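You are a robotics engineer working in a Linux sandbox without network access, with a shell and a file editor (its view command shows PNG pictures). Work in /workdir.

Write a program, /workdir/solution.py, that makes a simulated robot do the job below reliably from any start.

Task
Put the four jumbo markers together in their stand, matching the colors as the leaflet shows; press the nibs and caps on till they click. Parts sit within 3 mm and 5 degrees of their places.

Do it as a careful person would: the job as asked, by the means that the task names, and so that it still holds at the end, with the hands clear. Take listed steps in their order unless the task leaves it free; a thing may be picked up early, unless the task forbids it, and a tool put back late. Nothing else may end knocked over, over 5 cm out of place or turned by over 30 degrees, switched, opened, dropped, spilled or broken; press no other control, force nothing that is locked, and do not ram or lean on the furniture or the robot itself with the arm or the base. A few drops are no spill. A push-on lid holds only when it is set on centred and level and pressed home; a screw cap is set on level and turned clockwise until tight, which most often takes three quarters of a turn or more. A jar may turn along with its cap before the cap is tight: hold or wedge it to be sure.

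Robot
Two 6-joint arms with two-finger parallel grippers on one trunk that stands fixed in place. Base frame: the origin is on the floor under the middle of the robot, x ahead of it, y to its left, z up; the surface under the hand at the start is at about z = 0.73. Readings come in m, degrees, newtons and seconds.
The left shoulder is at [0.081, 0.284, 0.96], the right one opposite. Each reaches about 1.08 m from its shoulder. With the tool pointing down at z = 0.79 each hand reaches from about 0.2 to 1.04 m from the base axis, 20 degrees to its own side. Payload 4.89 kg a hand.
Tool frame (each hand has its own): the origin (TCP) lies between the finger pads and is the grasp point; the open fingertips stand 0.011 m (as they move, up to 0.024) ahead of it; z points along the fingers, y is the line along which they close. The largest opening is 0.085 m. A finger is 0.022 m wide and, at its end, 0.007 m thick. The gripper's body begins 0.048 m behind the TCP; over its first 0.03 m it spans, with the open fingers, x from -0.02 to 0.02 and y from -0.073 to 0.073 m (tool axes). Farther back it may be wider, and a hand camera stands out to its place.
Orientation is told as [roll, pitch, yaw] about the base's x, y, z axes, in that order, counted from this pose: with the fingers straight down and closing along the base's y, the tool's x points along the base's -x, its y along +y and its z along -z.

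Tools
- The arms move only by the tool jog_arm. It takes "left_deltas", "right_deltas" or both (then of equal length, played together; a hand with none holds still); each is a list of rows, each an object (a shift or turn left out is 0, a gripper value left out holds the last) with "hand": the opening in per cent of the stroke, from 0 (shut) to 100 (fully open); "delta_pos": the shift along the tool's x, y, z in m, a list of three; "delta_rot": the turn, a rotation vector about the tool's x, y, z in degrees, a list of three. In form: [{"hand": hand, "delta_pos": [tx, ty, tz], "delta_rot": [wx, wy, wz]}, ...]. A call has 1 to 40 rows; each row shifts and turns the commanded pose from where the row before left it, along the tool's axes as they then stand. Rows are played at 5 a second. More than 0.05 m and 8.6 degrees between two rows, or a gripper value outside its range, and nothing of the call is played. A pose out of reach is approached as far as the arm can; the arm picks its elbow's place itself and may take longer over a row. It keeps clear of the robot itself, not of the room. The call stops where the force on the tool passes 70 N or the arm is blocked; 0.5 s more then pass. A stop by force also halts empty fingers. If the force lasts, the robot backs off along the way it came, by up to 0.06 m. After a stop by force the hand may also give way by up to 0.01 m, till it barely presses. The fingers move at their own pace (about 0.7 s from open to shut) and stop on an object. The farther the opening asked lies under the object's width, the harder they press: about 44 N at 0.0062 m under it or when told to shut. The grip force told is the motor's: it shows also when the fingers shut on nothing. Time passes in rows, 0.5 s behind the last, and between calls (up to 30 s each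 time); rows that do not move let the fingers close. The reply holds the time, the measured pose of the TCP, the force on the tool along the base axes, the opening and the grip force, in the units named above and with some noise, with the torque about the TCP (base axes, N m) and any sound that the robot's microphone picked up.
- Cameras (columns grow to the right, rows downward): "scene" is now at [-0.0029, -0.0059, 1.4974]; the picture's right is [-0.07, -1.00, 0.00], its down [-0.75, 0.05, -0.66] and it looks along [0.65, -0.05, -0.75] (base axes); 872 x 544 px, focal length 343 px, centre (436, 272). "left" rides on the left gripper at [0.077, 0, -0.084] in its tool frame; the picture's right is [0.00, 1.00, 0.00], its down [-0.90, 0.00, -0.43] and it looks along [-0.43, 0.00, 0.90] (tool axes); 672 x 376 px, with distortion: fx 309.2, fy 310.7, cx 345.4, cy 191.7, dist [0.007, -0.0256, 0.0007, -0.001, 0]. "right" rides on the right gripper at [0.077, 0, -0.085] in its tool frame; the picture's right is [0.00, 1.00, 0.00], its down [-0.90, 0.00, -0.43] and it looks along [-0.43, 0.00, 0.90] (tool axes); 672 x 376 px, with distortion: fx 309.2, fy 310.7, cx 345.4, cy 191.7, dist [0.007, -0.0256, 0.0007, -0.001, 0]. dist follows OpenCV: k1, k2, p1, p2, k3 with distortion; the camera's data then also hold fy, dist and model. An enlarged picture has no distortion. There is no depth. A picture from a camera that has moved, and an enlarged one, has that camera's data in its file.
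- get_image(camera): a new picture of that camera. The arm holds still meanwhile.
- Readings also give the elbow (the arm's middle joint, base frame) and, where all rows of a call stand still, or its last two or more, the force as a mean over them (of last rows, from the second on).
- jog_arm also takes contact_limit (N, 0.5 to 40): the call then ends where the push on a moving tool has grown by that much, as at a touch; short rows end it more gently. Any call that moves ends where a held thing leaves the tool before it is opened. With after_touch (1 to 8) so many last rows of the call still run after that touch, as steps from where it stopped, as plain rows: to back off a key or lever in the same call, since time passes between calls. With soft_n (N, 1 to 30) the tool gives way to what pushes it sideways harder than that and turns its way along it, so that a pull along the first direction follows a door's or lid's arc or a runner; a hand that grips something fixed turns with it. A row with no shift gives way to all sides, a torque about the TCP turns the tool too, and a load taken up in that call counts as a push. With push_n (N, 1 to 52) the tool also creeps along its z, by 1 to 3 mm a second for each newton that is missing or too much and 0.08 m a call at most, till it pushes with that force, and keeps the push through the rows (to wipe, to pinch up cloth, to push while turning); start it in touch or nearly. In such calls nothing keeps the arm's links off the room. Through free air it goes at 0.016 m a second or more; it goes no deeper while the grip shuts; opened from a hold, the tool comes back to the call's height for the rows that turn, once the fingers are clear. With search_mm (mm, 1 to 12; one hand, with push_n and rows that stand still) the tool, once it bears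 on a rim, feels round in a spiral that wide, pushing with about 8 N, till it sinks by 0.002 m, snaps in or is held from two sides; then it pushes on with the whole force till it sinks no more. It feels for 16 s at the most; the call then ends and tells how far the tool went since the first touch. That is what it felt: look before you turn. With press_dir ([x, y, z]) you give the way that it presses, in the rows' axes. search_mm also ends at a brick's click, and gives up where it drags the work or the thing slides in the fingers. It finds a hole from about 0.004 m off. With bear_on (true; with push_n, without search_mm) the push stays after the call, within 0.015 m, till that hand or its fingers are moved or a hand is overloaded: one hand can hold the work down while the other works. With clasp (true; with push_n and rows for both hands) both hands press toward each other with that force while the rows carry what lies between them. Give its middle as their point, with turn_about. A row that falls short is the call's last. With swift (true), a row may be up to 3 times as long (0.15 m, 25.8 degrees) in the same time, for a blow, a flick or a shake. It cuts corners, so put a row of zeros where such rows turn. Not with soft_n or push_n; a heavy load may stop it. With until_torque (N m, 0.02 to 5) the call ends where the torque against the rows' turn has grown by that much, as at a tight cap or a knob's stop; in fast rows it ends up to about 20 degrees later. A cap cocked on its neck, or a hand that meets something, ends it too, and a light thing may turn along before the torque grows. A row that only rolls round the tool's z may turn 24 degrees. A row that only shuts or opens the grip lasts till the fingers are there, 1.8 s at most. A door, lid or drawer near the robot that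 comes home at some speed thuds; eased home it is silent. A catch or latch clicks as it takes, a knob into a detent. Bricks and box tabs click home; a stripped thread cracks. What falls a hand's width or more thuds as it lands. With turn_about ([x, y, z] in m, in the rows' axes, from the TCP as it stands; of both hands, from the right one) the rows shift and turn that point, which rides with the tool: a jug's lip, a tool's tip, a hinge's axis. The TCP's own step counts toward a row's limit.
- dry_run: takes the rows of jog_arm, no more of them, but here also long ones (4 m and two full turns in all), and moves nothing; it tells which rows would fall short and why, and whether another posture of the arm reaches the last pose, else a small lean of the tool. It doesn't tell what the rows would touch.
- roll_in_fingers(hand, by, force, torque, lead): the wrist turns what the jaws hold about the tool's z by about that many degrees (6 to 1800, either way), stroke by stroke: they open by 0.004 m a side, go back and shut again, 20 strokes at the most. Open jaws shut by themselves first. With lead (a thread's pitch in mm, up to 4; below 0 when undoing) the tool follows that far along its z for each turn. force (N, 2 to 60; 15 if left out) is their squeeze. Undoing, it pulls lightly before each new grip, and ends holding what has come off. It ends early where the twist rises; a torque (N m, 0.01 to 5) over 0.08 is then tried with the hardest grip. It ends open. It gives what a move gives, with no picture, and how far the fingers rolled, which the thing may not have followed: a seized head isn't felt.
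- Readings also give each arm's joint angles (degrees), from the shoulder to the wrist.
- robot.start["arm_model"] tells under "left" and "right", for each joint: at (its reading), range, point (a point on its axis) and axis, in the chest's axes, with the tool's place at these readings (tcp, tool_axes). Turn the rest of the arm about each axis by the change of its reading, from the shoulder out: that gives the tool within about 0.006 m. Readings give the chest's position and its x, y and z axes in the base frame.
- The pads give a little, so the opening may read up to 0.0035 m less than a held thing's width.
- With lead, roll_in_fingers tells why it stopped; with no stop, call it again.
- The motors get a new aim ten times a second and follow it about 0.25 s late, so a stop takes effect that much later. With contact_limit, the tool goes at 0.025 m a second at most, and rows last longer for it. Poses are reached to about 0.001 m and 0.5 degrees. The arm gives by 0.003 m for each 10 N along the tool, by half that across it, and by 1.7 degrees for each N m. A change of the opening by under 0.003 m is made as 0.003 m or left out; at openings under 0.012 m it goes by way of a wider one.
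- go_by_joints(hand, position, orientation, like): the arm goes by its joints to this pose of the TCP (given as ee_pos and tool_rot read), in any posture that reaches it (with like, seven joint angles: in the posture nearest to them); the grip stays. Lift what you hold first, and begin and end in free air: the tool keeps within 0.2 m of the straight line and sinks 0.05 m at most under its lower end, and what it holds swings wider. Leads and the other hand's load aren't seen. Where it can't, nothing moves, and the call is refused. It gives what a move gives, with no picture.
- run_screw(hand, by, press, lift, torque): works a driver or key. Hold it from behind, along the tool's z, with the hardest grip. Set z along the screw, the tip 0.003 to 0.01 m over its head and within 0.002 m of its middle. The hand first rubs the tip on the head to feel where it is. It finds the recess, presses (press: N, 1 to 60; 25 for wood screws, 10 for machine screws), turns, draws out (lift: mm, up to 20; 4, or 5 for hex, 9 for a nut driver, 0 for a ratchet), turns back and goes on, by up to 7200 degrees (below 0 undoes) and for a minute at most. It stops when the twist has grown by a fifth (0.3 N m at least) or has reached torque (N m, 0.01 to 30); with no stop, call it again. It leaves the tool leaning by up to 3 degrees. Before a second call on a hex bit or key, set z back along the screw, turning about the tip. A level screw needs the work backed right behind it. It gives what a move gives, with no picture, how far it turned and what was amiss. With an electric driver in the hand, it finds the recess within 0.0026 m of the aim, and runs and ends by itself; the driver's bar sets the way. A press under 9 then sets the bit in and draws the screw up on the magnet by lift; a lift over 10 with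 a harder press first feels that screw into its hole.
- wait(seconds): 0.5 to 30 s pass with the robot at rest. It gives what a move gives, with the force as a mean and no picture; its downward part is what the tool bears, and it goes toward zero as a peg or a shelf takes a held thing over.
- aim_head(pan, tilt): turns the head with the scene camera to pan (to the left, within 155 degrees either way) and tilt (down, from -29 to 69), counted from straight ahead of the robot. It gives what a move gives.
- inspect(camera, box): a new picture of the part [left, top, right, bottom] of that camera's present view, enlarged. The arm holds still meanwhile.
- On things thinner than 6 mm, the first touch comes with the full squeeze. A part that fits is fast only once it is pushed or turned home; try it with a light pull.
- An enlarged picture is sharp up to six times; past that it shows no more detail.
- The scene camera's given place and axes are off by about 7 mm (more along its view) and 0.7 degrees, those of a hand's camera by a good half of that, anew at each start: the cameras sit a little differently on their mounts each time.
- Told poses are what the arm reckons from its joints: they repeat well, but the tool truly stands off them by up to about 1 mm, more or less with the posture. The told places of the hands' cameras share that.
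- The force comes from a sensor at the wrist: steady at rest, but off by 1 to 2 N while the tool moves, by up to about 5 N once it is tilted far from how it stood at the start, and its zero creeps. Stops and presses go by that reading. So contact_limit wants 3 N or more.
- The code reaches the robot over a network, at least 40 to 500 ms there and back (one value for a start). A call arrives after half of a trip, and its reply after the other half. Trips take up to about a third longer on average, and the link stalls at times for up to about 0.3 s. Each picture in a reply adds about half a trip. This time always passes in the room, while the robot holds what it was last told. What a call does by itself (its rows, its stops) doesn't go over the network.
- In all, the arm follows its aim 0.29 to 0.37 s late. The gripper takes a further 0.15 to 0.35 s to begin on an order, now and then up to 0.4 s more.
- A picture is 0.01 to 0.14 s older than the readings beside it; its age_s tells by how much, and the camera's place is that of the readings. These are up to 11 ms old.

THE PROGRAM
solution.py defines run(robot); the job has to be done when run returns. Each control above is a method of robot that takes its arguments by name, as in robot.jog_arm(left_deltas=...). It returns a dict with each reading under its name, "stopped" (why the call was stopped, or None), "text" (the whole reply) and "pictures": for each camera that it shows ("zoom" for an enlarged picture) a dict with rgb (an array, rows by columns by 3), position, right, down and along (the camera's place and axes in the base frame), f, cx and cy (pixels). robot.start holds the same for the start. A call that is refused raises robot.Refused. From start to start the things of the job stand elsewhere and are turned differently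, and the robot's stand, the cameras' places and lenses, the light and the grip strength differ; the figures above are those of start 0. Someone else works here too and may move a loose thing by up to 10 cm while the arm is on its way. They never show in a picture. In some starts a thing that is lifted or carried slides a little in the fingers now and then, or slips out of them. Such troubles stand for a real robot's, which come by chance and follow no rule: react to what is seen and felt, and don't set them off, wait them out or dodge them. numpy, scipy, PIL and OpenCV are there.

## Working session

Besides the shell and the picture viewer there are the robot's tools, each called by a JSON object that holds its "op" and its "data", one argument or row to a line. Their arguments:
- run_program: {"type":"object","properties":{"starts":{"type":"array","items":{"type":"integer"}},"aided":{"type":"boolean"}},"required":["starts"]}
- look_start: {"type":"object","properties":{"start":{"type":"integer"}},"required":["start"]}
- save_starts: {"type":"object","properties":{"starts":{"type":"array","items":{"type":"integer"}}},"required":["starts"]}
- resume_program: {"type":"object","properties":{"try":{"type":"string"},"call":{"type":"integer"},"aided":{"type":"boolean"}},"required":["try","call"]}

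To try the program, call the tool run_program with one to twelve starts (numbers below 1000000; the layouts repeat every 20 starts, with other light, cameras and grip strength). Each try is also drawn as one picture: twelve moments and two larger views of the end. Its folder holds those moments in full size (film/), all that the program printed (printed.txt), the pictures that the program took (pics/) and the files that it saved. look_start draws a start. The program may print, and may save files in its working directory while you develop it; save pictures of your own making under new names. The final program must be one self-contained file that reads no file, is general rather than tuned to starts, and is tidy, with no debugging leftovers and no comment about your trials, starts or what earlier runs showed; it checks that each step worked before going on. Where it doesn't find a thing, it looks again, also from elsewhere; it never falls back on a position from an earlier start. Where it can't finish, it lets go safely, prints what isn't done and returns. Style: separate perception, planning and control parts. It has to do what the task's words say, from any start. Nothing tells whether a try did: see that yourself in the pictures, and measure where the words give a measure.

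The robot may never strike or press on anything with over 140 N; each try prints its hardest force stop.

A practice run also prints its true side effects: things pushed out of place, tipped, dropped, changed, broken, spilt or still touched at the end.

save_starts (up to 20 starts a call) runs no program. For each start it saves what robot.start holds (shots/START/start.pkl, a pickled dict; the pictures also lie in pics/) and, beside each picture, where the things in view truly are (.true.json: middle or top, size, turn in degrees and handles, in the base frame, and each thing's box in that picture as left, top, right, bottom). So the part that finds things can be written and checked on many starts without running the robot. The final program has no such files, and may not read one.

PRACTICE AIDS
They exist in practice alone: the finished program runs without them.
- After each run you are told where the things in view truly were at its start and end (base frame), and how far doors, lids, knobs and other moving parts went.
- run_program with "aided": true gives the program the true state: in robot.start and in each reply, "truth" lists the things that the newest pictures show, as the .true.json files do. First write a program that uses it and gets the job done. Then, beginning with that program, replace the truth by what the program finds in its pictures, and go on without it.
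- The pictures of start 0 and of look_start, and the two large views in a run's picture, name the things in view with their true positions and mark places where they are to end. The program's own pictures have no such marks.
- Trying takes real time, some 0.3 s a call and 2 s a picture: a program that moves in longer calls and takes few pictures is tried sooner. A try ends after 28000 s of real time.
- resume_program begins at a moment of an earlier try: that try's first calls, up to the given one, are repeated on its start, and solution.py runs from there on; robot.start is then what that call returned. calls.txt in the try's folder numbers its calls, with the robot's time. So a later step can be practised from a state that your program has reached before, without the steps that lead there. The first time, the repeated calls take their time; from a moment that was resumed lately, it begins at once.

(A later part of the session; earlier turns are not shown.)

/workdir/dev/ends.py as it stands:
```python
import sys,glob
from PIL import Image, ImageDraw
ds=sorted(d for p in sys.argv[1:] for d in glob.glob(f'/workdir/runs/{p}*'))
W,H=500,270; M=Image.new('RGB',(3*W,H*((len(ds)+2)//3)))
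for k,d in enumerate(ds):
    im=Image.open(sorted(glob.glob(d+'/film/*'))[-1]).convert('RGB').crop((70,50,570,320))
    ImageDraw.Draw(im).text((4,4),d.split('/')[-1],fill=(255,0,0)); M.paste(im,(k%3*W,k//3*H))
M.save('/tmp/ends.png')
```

View /tmp/ends.png

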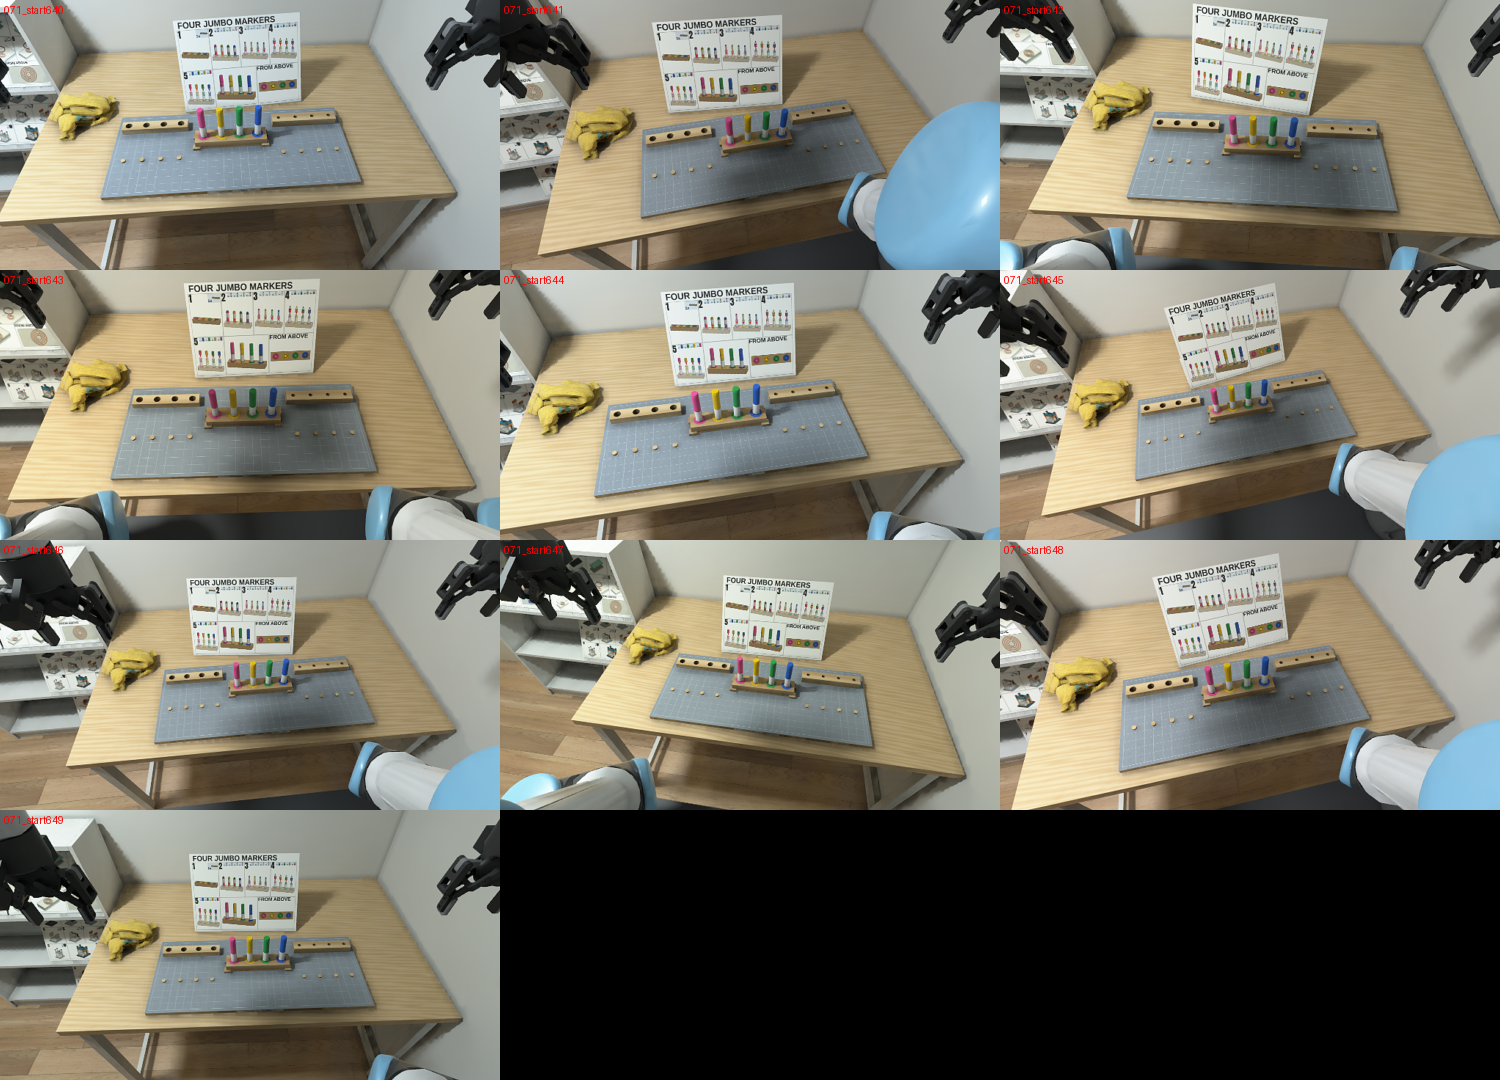

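{"op": "run_program", "data": {
  "starts": [650,651,652,653,654,655,656,657,658,659]
}}

```text
start 650: the program ran to its end; ended at 1114 s after 728 calls; force stops 0; side effects: none; picture: runs/072_start650/film.png
truly, at the start (base frame, m): pink jumbo barrel middle [0.585, 0.228, 0.789], turned -90.0 degrees; pink ink core middle [0.585, -0.374, 0.791], turned -90.0 degrees; yellow jumbo barrel middle [0.585, 0.116, 0.789], turned -90.0 degrees; yellow ink core middle [0.585, -0.206, 0.791], turned -90.0 degrees; green jumbo barrel middle [0.585, 0.284, 0.789], turned -90.0 degrees; green ink core middle [0.585, -0.318, 0.791], turned -90.0 degrees; blue jumbo barrel middle [0.585, 0.172, 0.789], turned -90.0 degrees; blue ink core middle [0.585, -0.262, 0.791], turned -90.0 degrees; pink jumbo nib middle [0.389, 0.215, 0.757], turned -78.0 degrees; pink jumbo cap middle [0.412, -0.002, 0.757], turned -24.0 degrees; yellow jumbo nib middle [0.366, 0.049, 0.757], turned 79.0 degrees; yellow jumbo cap middle [0.411, -0.314, 0.757], turned 112.0 degrees; green jumbo nib middle [0.534, 0.231, 0.757], turned -30.0 degrees; green jumbo cap middle [0.583, -0.453, 0.74], turned 1.0 degrees; blue jumbo nib middle [0.53, 0.373, 0.74], turned 100.0 degrees; blue jumbo cap middle [0.474, -0.463, 0.74], turned 94.0 degrees
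truly, at the end (base frame, m): pink jumbo barrel middle [0.514, 0.039, 0.794], turned -91.0 degrees; yellow jumbo barrel middle [0.515, -0.017, 0.794], turned -87.0 degrees; yellow ink core middle [0.514, -0.017, 0.804], turned -90.0 degrees; green jumbo barrel middle [0.514, -0.073, 0.794], turned -91.0 degrees; blue jumbo barrel middle [0.514, -0.129, 0.794], turned -90.0 degrees; pink jumbo nib middle [0.514, 0.039, 0.854], turned 172.0 degrees; pink jumbo cap middle [0.514, 0.039, 0.871], turned -179.0 degrees; yellow jumbo nib middle [0.515, -0.017, 0.854], turned -172.0 degrees; yellow jumbo cap middle [0.515, -0.017, 0.871], turned -168.0 degrees; green jumbo nib middle [0.514, -0.073, 0.854], turned 174.0 degrees; green jumbo cap middle [0.514, -0.073, 0.871], turned 180.0 degrees; blue jumbo nib middle [0.514, -0.129, 0.854], turned -180.0 degrees; blue jumbo cap middle [0.514, -0.129, 0.871], turned -180.0 degrees
All four markers are put together.

start 651: the program ran to its end; ended at 1070 s after 768 calls; force stops 0; side effects: none; picture: runs/072_start651/film.png
truly, at the start (base frame, m): pink jumbo barrel middle [0.585, 0.228, 0.789], turned -90.0 degrees; pink ink core middle [0.585, -0.374, 0.791], turned -90.0 degrees; yellow jumbo barrel middle [0.585, 0.116, 0.789], turned -90.0 degrees; yellow ink core middle [0.585, -0.206, 0.791], turned -90.0 degrees; green jumbo barrel middle [0.585, 0.284, 0.789], turned -90.0 degrees; green ink core middle [0.585, -0.318, 0.791], turned -90.0 degrees; blue jumbo barrel middle [0.585, 0.172, 0.789], turned -90.0 degrees; blue ink core middle [0.585, -0.262, 0.791], turned -90.0 degrees; pink jumbo nib middle [0.64, 0.171, 0.757], turned 151.0 degrees; pink jumbo cap middle [0.459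, -0.16, 0.757], turned -99.0 degrees; yellow jumbo nib middle [0.355, 0.067, 0.757], turned 132.0 degrees; yellow jumbo cap middle [0.509, -0.481, 0.74], turned 60.0 degrees; green jumbo nib middle [0.521, 0.317, 0.757], turned 163.0 degrees; green jumbo cap middle [0.391, -0.363, 0.757], turned -167.0 degrees; blue jumbo nib middle [0.636, 0.369, 0.74], turned -134.0 degrees; blue jumbo cap middle [0.445, -0.456, 0.74], turned -154.0 degrees
truly, at the end (base frame, m): pink jumbo barrel middle [0.514, 0.039, 0.794], turned -90.0 degrees; yellow jumbo barrel middle [0.514, -0.017, 0.794], turned -90.0 degrees; green jumbo barrel middle [0.514, -0.074, 0.794], turned -90.0 degrees; blue jumbo barrel middle [0.514, -0.129, 0.794], turned -90.0 degrees; pink jumbo nib middle [0.514, 0.039, 0.854], turned -170.0 degrees; pink jumbo cap middle [0.514, 0.039, 0.871], turned 166.0 degrees; yellow jumbo nib middle [0.514, -0.017, 0.854], turned -171.0 degrees; yellow jumbo cap middle [0.514, -0.017, 0.871], turned -74.0 degrees; green jumbo nib middle [0.514, -0.074, 0.854], turned -171.0 degrees; green jumbo cap middle [0.514, -0.074, 0.871], turned -65.0 degrees; blue jumbo nib middle [0.514, -0.129, 0.854], turned -63.0 degrees; blue jumbo cap middle [0.514, -0.129, 0.871], turned 135.0 degrees
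green cap: it isn't where it was seen before
All four markers are put together.

start 652: the program ran to its end; ended at 1390 s after 904 calls; force stops 0; side effects: none; picture: runs/072_start652/film.png
truly, at the start (base frame, m): pink jumbo barrel middle [0.535, 0.228, 0.789], turned -90.0 degrees; pink ink core middle [0.535, -0.374, 0.791], turned -90.0 degrees; yellow jumbo barrel middle [0.535, 0.116, 0.789], turned -90.0 degrees; yellow ink core middle [0.535, -0.206, 0.791], turned -90.0 degrees; green jumbo barrel middle [0.535, 0.284, 0.789], turned -90.0 degrees; green ink core middle [0.535, -0.318, 0.791], turned -90.0 degrees; blue jumbo barrel middle [0.535, 0.172, 0.789], turned -90.0 degrees; blue ink core middle [0.535, -0.262, 0.791], turned -90.0 degrees; pink jumbo nib middle [0.375, 0.321, 0.757], turned -24.0 degrees; pink jumbo cap middle [0.351, -0.021, 0.757], turned 109.0 degrees; yellow jumbo nib middle [0.358, -0.202, 0.757], turned -142.0 degrees; yellow jumbo cap middle [0.446, -0.344, 0.757], turned 27.0 degrees; green jumbo nib middle [0.49, 0.317, 0.757], turned -44.0 degrees; green jumbo cap middle [0.582, -0.344, 0.757], turned 59.0 degrees; blue jumbo nib middle [0.634, 0.257, 0.74], turned -11.0 degrees; blue jumbo cap middle [0.537, -0.441, 0.74], turned 132.0 degrees
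truly, at the end (base frame, m): pink jumbo barrel middle [0.464, 0.038, 0.794], turned -90.0 degrees; yellow jumbo barrel middle [0.464, -0.018, 0.794], turned -90.0 degrees; green jumbo barrel middle [0.464, -0.073, 0.794], turned -90.0 degrees; blue jumbo barrel middle [0.464, -0.129, 0.794], turned -90.0 degrees; pink jumbo nib middle [0.464, 0.038, 0.854], turned 171.0 degrees; pink jumbo cap middle [0.464, 0.038, 0.871], turned -170.0 degrees; yellow jumbo nib middle [0.464, -0.018, 0.854], turned 173.0 degrees; yellow jumbo cap middle [0.464, -0.018, 0.871], turned -169.0 degrees; green jumbo nib middle [0.464, -0.073, 0.854], turned 170.0 degrees; green jumbo cap middle [0.464, -0.073, 0.871], turned -9.0 degrees; blue jumbo nib middle [0.464, -0.129, 0.854], turned 33.0 degrees; blue jumbo cap middle [0.464, -0.129, 0.871], turned -158.0 degrees
green cap: it isn't where it was seen before
blue cap: it catches on its marker
All four markers are put together.

start 653: the program ran to its end; ended at 1384 s after 812 calls; force stops 0; side effects: none; picture: runs/072_start653/film.png
truly, at the start (base frame, m): pink jumbo barrel middle [0.685, 0.278, 0.789], turned -90.0 degrees; pink ink core middle [0.685, -0.324, 0.791], turned -90.0 degrees; yellow jumbo barrel middle [0.685, 0.166, 0.789], turned -90.0 degrees; yellow ink core middle [0.685, -0.156, 0.791], turned -90.0 degrees; green jumbo barrel middle [0.685, 0.334, 0.789], turned -90.0 degrees; green ink core middle [0.685, -0.268, 0.791], turned -90.0 degrees; blue jumbo barrel middle [0.685, 0.222, 0.789], turned -90.0 degrees; blue ink core middle [0.685, -0.212, 0.791], turned -90.0 degrees; pink jumbo nib middle [0.514, 0.216, 0.757], turned 162.0 degrees; pink jumbo cap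 middle [0.558, 0.077, 0.757], turned 2.0 degrees; yellow jumbo nib middle [0.592, 0.182, 0.757], turned 101.0 degrees; yellow jumbo cap middle [0.498, -0.292, 0.757], turned -68.0 degrees; green jumbo nib middle [0.575, 0.306, 0.757], turned -100.0 degrees; green jumbo cap middle [0.702, -0.397, 0.74], turned -48.0 degrees; blue jumbo nib middle [0.717, 0.237, 0.757], turned -117.0 degrees; blue jumbo cap middle [0.627, -0.416, 0.74], turned 138.0 degrees
truly, at the end (base frame, m): pink jumbo barrel middle [0.614, 0.088, 0.794], turned -91.0 degrees; yellow jumbo barrel middle [0.615, 0.033, 0.794], turned -91.0 degrees; green jumbo barrel middle [0.614, -0.023, 0.794], turned -88.0 degrees; blue jumbo barrel middle [0.614, -0.079, 0.794], turned -90.0 degrees; pink jumbo nib middle [0.614, 0.088, 0.854], turned -174.0 degrees; pink jumbo cap middle [0.614, 0.088, 0.871], turned 165.0 degrees; yellow jumbo nib middle [0.615, 0.033, 0.854], turned -141.0 degrees; yellow jumbo cap middle [0.615, 0.033, 0.871], turned 173.0 degrees; green jumbo nib middle [0.614, -0.023, 0.854], turned 172.0 degrees; green jumbo cap middle [0.614, -0.023, 0.871], turned -100.0 degrees; blue jumbo nib middle [0.614, -0.079, 0.854], turned 136.0 degrees; blue jumbo cap middle [0.614, -0.079, 0.871], turned 179.0 degrees
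yellow nib: it isn't where it was seen before
All four markers are put together.

start 654: the program ran to its end; ended at 1030 s after 772 calls; force stops 0; side effects: none; picture: runs/072_start654/film.png
truly, at the start (base frame, m): pink jumbo barrel middle [0.735, 0.178, 0.789], turned -90.0 degrees; pink ink core middle [0.735, -0.424, 0.791], turned -90.0 degrees; yellow jumbo barrel middle [0.735, 0.066, 0.789], turned -90.0 degrees; yellow ink core middle [0.735, -0.256, 0.791], turned -90.0 degrees; green jumbo barrel middle [0.735, 0.234, 0.789], turned -90.0 degrees; green ink core middle [0.735, -0.368, 0.791], turned -90.0 degrees; blue jumbo barrel middle [0.735, 0.122, 0.789], turned -90.0 degrees; blue ink core middle [0.735, -0.312, 0.791], turned -90.0 degrees; pink jumbo nib middle [0.554, 0.11, 0.757], turned 19.0 degrees; pink jumbo cap middle [0.579, -0.24, 0.757], turned 9.0 degrees; yellow jumbo nib middle [0.521, 0.247, 0.757], turned 13.0 degrees; yellow jumbo cap middle [0.549, -0.416, 0.757], turned 25.0 degrees; green jumbo nib middle [0.825, 0.182, 0.74], turned -81.0 degrees; green jumbo cap middle [0.682, -0.4, 0.757], turned 90.0 degrees; blue jumbo nib middle [0.657, 0.315, 0.74], turned 93.0 degrees; blue jumbo cap middle [0.519, -0.46, 0.757], turned 32.0 degrees
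truly, at the end (base frame, m): pink jumbo barrel middle [0.665, -0.012, 0.794], turned -90.0 degrees; yellow jumbo barrel middle [0.665, -0.067, 0.794], turned -90.0 degrees; yellow ink core middle [0.665, -0.067, 0.804], turned -92.0 degrees; green jumbo barrel middle [0.664, -0.123, 0.794], turned -90.0 degrees; green ink core middle [0.664, -0.123, 0.804], turned -90.0 degrees; blue jumbo barrel middle [0.664, -0.18, 0.794], turned -90.0 degrees; blue ink core middle [0.664, -0.18, 0.804], turned -90.0 degrees; pink jumbo nib middle [0.665, -0.012, 0.854], turned 123.0 degrees; pink jumbo cap middle [0.665, -0.012, 0.871], turned 165.0 degrees; yellow jumbo nib middle [0.665, -0.067, 0.854], turned 171.0 degrees; yellow jumbo cap middle [0.665, -0.067, 0.871], turned 169.0 degrees; green jumbo nib middle [0.664, -0.123, 0.854], turned 152.0 degrees; green jumbo cap middle [0.664, -0.123, 0.871], turned -178.0 degrees; blue jumbo nib middle [0.664, -0.18, 0.854], turned 179.0 degrees; blue jumbo cap middle [0.664, -0.18, 0.871], turned -164.0 degrees
pink nib: it isn't where it was seen before
All four markers are put together.

start 655: the program ran to its end; ended at 1018 s after 732 calls; force stops 0; side effects: none; picture: runs/072_start655/film.png
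truly, at the start (base frame, m): pink jumbo barrel middle [0.635, 0.178, 0.789], turned -90.0 degrees; pink ink core middle [0.635, -0.424, 0.791], turned -90.0 degrees; yellow jumbo barrel middle [0.635, 0.066, 0.789], turned -90.0 degrees; yellow ink core middle [0.635, -0.256, 0.791], turned -90.0 degrees; green jumbo barrel middle [0.635, 0.234, 0.789], turned -90.0 degrees; green ink core middle [0.635, -0.368, 0.791], turned -90.0 degrees; blue jumbo barrel middle [0.635, 0.122, 0.789], turned -90.0 degrees; blue ink core middle [0.635, -0.312, 0.791], turned -90.0 degrees; pink jumbo nib middle [0.54, 0.301, 0.74], turned -45.0 degrees; pink jumbo cap middle [0.503, -0.208, 0.757], turned 100.0 degrees; yellow jumbo nib middle [0.454, -0.098, 0.757], turned -42.0 degrees; yellow jumbo cap middle [0.582, -0.314, 0.757], turned 25.0 degrees; green jumbo nib middle [0.486, 0.321, 0.74], turned -19.0 degrees; green jumbo cap middle [0.596, -0.417, 0.757], turned -141.0 degrees; blue jumbo nib middle [0.466, 0.127, 0.757], turned -134.0 degrees; blue jumbo cap middle [0.537, -0.415, 0.757], turned -88.0 degrees
truly, at the end (base frame, m): pink jumbo barrel middle [0.564, -0.011, 0.794], turned -90.0 degrees; yellow jumbo barrel middle [0.565, -0.066, 0.794], turned -90.0 degrees; green jumbo barrel middle [0.564, -0.122, 0.794], turned -90.0 degrees; blue jumbo barrel middle [0.565, -0.178, 0.794], turned -91.0 degrees; pink jumbo nib middle [0.564, -0.011, 0.854], turned 180.0 degrees; pink jumbo cap middle [0.564, -0.011, 0.871], turned -175.0 degrees; yellow jumbo nib middle [0.565, -0.066, 0.854], turned 171.0 degrees; yellow jumbo cap middle [0.565, -0.066, 0.871], turned -168.0 degrees; green jumbo nib middle [0.564, -0.122, 0.854], turned 180.0 degrees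; green jumbo cap middle [0.564, -0.122, 0.871], turned 170.0 degrees; blue jumbo nib middle [0.565, -0.178, 0.854], turned 171.0 degrees; blue jumbo cap middle [0.565, -0.178, 0.871], turned 168.0 degrees
All four markers are put together.

start 656: the program ran to its end; ended at 1080 s after 745 calls; force stops 0; side effects: none; picture: runs/072_start656/film.png
truly, at the start (base frame, m): pink jumbo barrel middle [0.635, 0.228, 0.789], turned -90.0 degrees; pink ink core middle [0.635, -0.374, 0.791], turned -90.0 degrees; yellow jumbo barrel middle [0.635, 0.116, 0.789], turned -90.0 degrees; yellow ink core middle [0.635, -0.206, 0.791], turned -90.0 degrees; green jumbo barrel middle [0.635, 0.284, 0.789], turned -90.0 degrees; green ink core middle [0.635, -0.318, 0.791], turned -90.0 degrees; blue jumbo barrel middle [0.635, 0.172, 0.789], turned -90.0 degrees; blue ink core middle [0.635, -0.262, 0.791], turned -90.0 degrees; pink jumbo nib middle [0.685, 0.303, 0.757], turned 74.0 degrees; pink jumbo cap middle [0.433, -0.183, 0.757], turned -118.0 degrees; yellow jumbo nib middle [0.423, 0.279, 0.757], turned 68.0 degrees; yellow jumbo cap middle [0.439, -0.323, 0.757], turned 45.0 degrees; green jumbo nib middle [0.534, 0.352, 0.74], turned 158.0 degrees; green jumbo cap middle [0.426, -0.365, 0.757], turned -117.0 degrees; blue jumbo nib middle [0.667, 0.211, 0.757], turned 123.0 degrees; blue jumbo cap middle [0.554, -0.278, 0.757], turned -46.0 degrees
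truly, at the end (base frame, m): pink jumbo barrel middle [0.565, 0.038, 0.794], turned -90.0 degrees; yellow jumbo barrel middle [0.564, -0.017, 0.794], turned -90.0 degrees; yellow ink core middle [0.564, -0.017, 0.804], turned -91.0 degrees; green jumbo barrel middle [0.565, -0.073, 0.794], turned -90.0 degrees; blue jumbo barrel middle [0.564, -0.129, 0.794], turned -89.0 degrees; blue ink core middle [0.564, -0.128, 0.804], turned -93.0 degrees; pink jumbo nib middle [0.565, 0.038, 0.854], turned -171.0 degrees; pink jumbo cap middle [0.565, 0.038, 0.871], turned 166.0 degrees; yellow jumbo nib middle [0.564, -0.017, 0.854], turned -172.0 degrees; yellow jumbo cap middle [0.564, -0.017, 0.871], turned -165.0 degrees; green jumbo nib middle [0.565, -0.073, 0.854], turned -164.0 degrees; green jumbo cap middle [0.565, -0.073, 0.871], turned 170.0 degrees; blue jumbo nib middle [0.564, -0.129, 0.854], turned -171.0 degrees; blue jumbo cap middle [0.564, -0.129, 0.871], turned 167.0 degrees
All four markers are put together.

start 657: the program ran to its end; ended at 1330 s after 765 calls; force stops 0; side effects: none; picture: runs/072_start657/film.png
truly, at the start (base frame, m): pink jumbo barrel middle [0.635, 0.278, 0.789], turned -90.0 degrees; pink ink core middle [0.635, -0.324, 0.791], turned -90.0 degrees; yellow jumbo barrel middle [0.635, 0.166, 0.789], turned -90.0 degrees; yellow ink core middle [0.635, -0.156, 0.791], turned -90.0 degrees; green jumbo barrel middle [0.635, 0.334, 0.789], turned -90.0 degrees; green ink core middle [0.635, -0.268, 0.791], turned -90.0 degrees; blue jumbo barrel middle [0.635, 0.222, 0.789], turned -90.0 degrees; blue ink core middle [0.635, -0.212, 0.791], turned -90.0 degrees; pink jumbo nib middle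 [0.511, 0.417, 0.74], turned -92.0 degrees; pink jumbo cap middle [0.456, -0.158, 0.757], turned -164.0 degrees; yellow jumbo nib middle [0.463, 0.056, 0.757], turned 62.0 degrees; yellow jumbo cap middle [0.585, -0.407, 0.74], turned -115.0 degrees; green jumbo nib middle [0.588, 0.241, 0.757], turned 160.0 degrees; green jumbo cap middle [0.572, -0.335, 0.757], turned 65.0 degrees; blue jumbo nib middle [0.429, 0.395, 0.74], turned 93.0 degrees; blue jumbo cap middle [0.477, -0.39, 0.74], turned -100.0 degrees
truly, at the end (base frame, m): pink jumbo barrel middle [0.565, 0.089, 0.794], turned -90.0 degrees; yellow jumbo barrel middle [0.564, 0.033, 0.794], turned -90.0 degrees; green jumbo barrel middle [0.565, -0.023, 0.794], turned -89.0 degrees; blue jumbo barrel middle [0.564, -0.079, 0.794], turned -89.0 degrees; pink jumbo nib middle [0.565, 0.089, 0.854], turned -180.0 degrees; pink jumbo cap middle [0.565, 0.089, 0.871], turned 166.0 degrees; yellow jumbo nib middle [0.564, 0.033, 0.854], turned -170.0 degrees; yellow jumbo cap middle [0.564, 0.033, 0.871], turned 169.0 degrees; green jumbo nib middle [0.565, -0.023, 0.854], turned -170.0 degrees; green jumbo cap middle [0.565, -0.023, 0.871], turned -169.0 degrees; blue jumbo nib middle [0.564, -0.079, 0.854], turned -80.0 degrees; blue jumbo cap middle [0.564, -0.079, 0.871], turned -180.0 degrees
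All four markers are put together.

start 658: the program ran to its end; ended at 1256 s after 810 calls; force stops 0; side effects: none; picture: runs/072_start658/film.png
truly, at the start (base frame, m): pink jumbo barrel middle [0.635, 0.228, 0.789], turned -90.0 degrees; pink ink core middle [0.635, -0.374, 0.791], turned -90.0 degrees; yellow jumbo barrel middle [0.635, 0.116, 0.789], turned -90.0 degrees; yellow ink core middle [0.635, -0.206, 0.791], turned -90.0 degrees; green jumbo barrel middle [0.635, 0.284, 0.789], turned -90.0 degrees; green ink core middle [0.635, -0.318, 0.791], turned -90.0 degrees; blue jumbo barrel middle [0.635, 0.172, 0.789], turned -90.0 degrees; blue ink core middle [0.635, -0.262, 0.791], turned -90.0 degrees; pink jumbo nib middle [0.671, 0.165, 0.757], turned 30.0 degrees; pink jumbo cap middle [0.422, 0.018, 0.757], turned -20.0 degrees; yellow jumbo nib middle [0.576, 0.113, 0.757], turned 6.0 degrees; yellow jumbo cap middle [0.561, -0.394, 0.757], turned 47.0 degrees; green jumbo nib middle [0.564, 0.35, 0.74], turned 169.0 degrees; green jumbo cap middle [0.66, -0.463, 0.74], turned 148.0 degrees; blue jumbo nib middle [0.552, 0.246, 0.757], turned -8.0 degrees; blue jumbo cap middle [0.577, -0.464, 0.74], turned 73.0 degrees
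truly, at the end (base frame, m): pink jumbo barrel middle [0.565, 0.038, 0.794], turned -98.0 degrees; yellow jumbo barrel middle [0.564, -0.018, 0.794], turned -90.0 degrees; yellow ink core middle [0.564, -0.018, 0.804], turned -115.0 degrees; green jumbo barrel middle [0.565, -0.073, 0.794], turned -91.0 degrees; blue jumbo barrel middle [0.564, -0.129, 0.794], turned -90.0 degrees; pink jumbo nib middle [0.565, 0.038, 0.854], turned -136.0 degrees; pink jumbo cap middle [0.565, 0.038, 0.871], turned 164.0 degrees; yellow jumbo nib middle [0.564, -0.018, 0.854], turned 180.0 degrees; yellow jumbo cap middle [0.564, -0.018, 0.871], turned -170.0 degrees; green jumbo nib middle [0.565, -0.073, 0.854], turned 146.0 degrees; green jumbo cap middle [0.565, -0.073, 0.871], turned 171.0 degrees; blue jumbo nib middle [0.564, -0.129, 0.854], turned 172.0 degrees; blue jumbo cap middle [0.564, -0.129, 0.871], turned -180.0 degrees
All four markers are put together.

start 659: the program ran to its end; ended at 1099 s after 724 calls; force stops 0; side effects: none; picture: runs/072_start659/film.png
truly, at the start (base frame, m): pink jumbo barrel middle [0.535, 0.228, 0.789], turned -90.0 degrees; pink ink core middle [0.535, -0.374, 0.791], turned -90.0 degrees; yellow jumbo barrel middle [0.535, 0.116, 0.789], turned -90.0 degrees; yellow ink core middle [0.535, -0.206, 0.791], turned -90.0 degrees; green jumbo barrel middle [0.535, 0.284, 0.789], turned -90.0 degrees; green ink core middle [0.535, -0.318, 0.791], turned -90.0 degrees; blue jumbo barrel middle [0.535, 0.172, 0.789], turned -90.0 degrees; blue ink core middle [0.535, -0.262, 0.791], turned -90.0 degrees; pink jumbo nib middle [0.483, 0.295, 0.757], turned 166.0 degrees; pink jumbo cap middle [0.346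, -0.101, 0.757], turned 59.0 degrees; yellow jumbo nib middle [0.352, -0.022, 0.757], turned 65.0 degrees; yellow jumbo cap middle [0.339, -0.262, 0.757], turned -110.0 degrees; green jumbo nib middle [0.377, 0.36, 0.74], turned 87.0 degrees; green jumbo cap middle [0.462, -0.306, 0.757], turned -85.0 degrees; blue jumbo nib middle [0.339, 0.318, 0.757], turned 84.0 degrees; blue jumbo cap middle [0.417, -0.351, 0.757], turned -3.0 degrees
truly, at the end (base frame, m): pink jumbo barrel middle [0.464, 0.04, 0.794], turned -90.0 degrees; yellow jumbo barrel middle [0.464, -0.017, 0.794], turned -90.0 degrees; green jumbo barrel middle [0.465, -0.072, 0.794], turned -90.0 degrees; blue jumbo barrel middle [0.464, -0.129, 0.794], turned -89.0 degrees; pink jumbo nib middle [0.464, 0.04, 0.854], turned -170.0 degrees; pink jumbo cap middle [0.464, 0.04, 0.871], turned -170.0 degrees; yellow jumbo nib middle [0.464, -0.017, 0.854], turned -170.0 degrees; yellow jumbo cap middle [0.464, -0.017, 0.871], turned 163.0 degrees; green jumbo nib middle [0.465, -0.072, 0.854], turned -180.0 degrees; green jumbo cap middle [0.465, -0.072, 0.871], turned 168.0 degrees; blue jumbo nib middle [0.464, -0.129, 0.854], turned -64.0 degrees; blue jumbo cap middle [0.464, -0.129, 0.871], turned 170.0 degrees
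All four markers are put together.
```

```bash
cd /workdir && python dev/ends.py 072_ && md5sum solution.py runs/072_start659/solution.py && cat runs/07[12]_start6*/printed.txt | sed 's/^[a-z]* \(nib\|cap\|core\|barrel\): //' | sort | uniq -c; grep -n -i "truth\|pickle\|debug\|trial\b\|start [0-9]\|TODO" solution.py; grep -n "^import\|^from" solution.py; grep -n "print(" solution.py
```

```text
a70402fbbd2e87bf759c7b3ffcc40a0d  solution.py
a70402fbbd2e87bf759c7b3ffcc40a0d  runs/072_start659/solution.py
     20 All four markers are put together.
      1 it catches on its marker
      5 it isn't where it was seen before
      1 it slipped out of the fingers
6:import collections
7:import contextlib
8:import copy
9:import itertools
10:import re
11:from dataclasses import dataclass, replace
13:import cv2
14:import numpy as np
15:from scipy import ndimage
16:from scipy.optimize import least_squares
17:from scipy.spatial.transform import Rotation
1546:                        print(f"{colour} {name}: {setback}")
2003:        print(f"Stopped: {setback}")
2007:    print(f"Not done: {', '.join(undone)}." if undone else "All four markers are put together.")
```

View /tmp/ends.png

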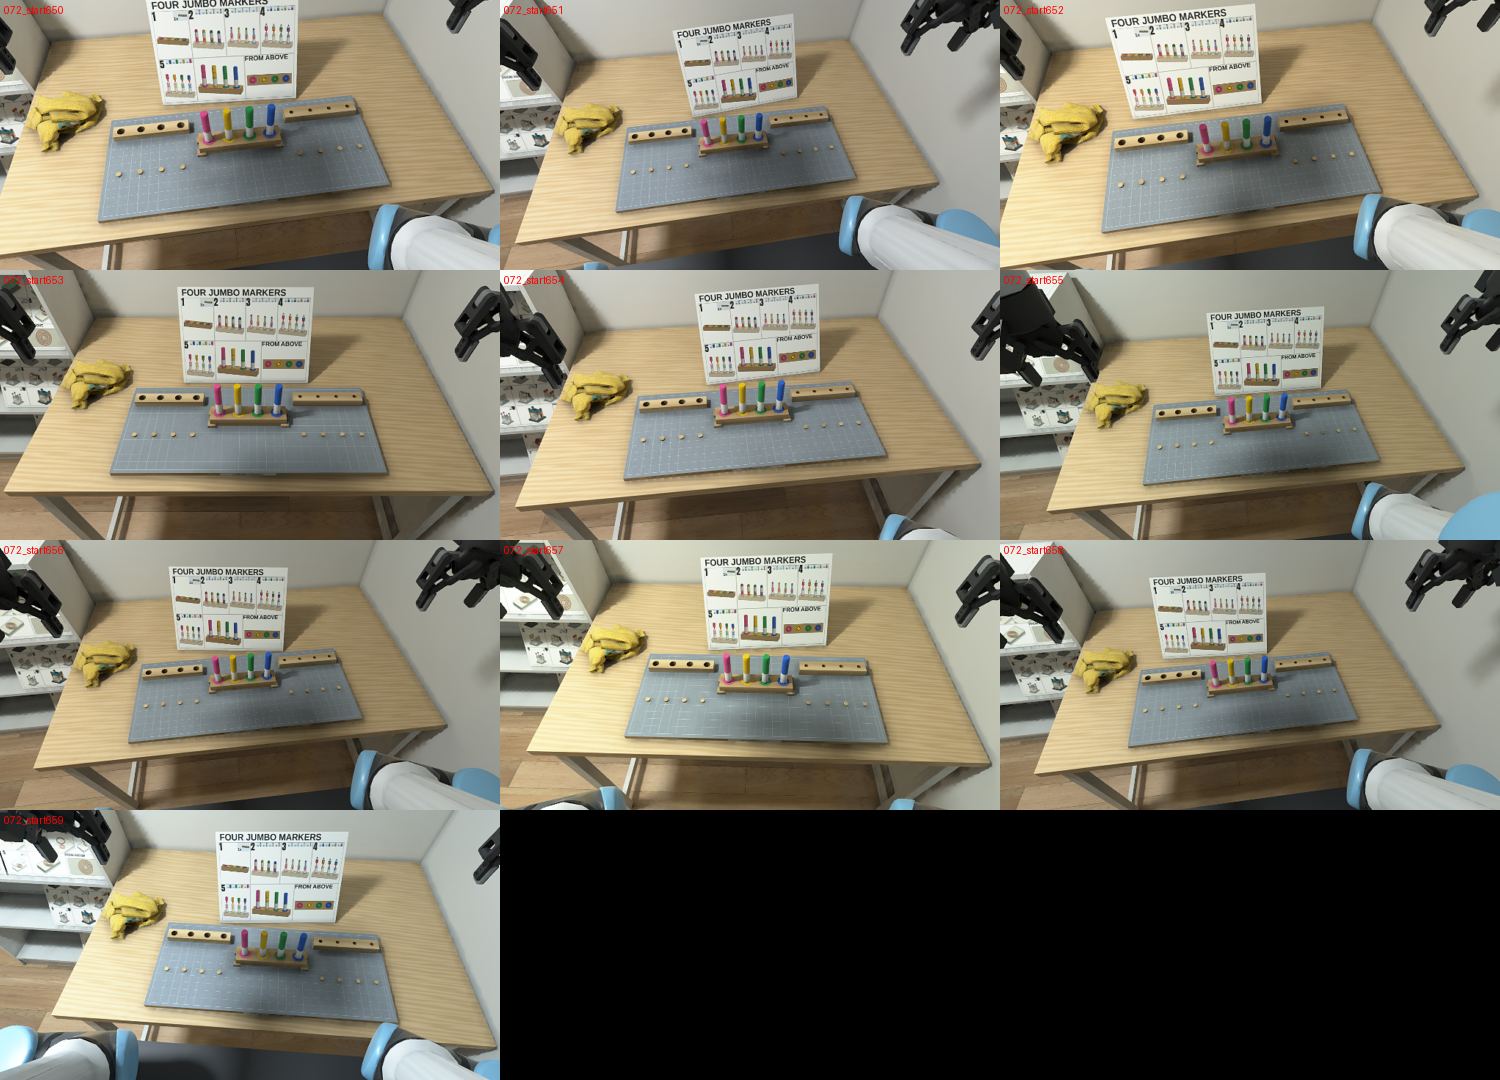

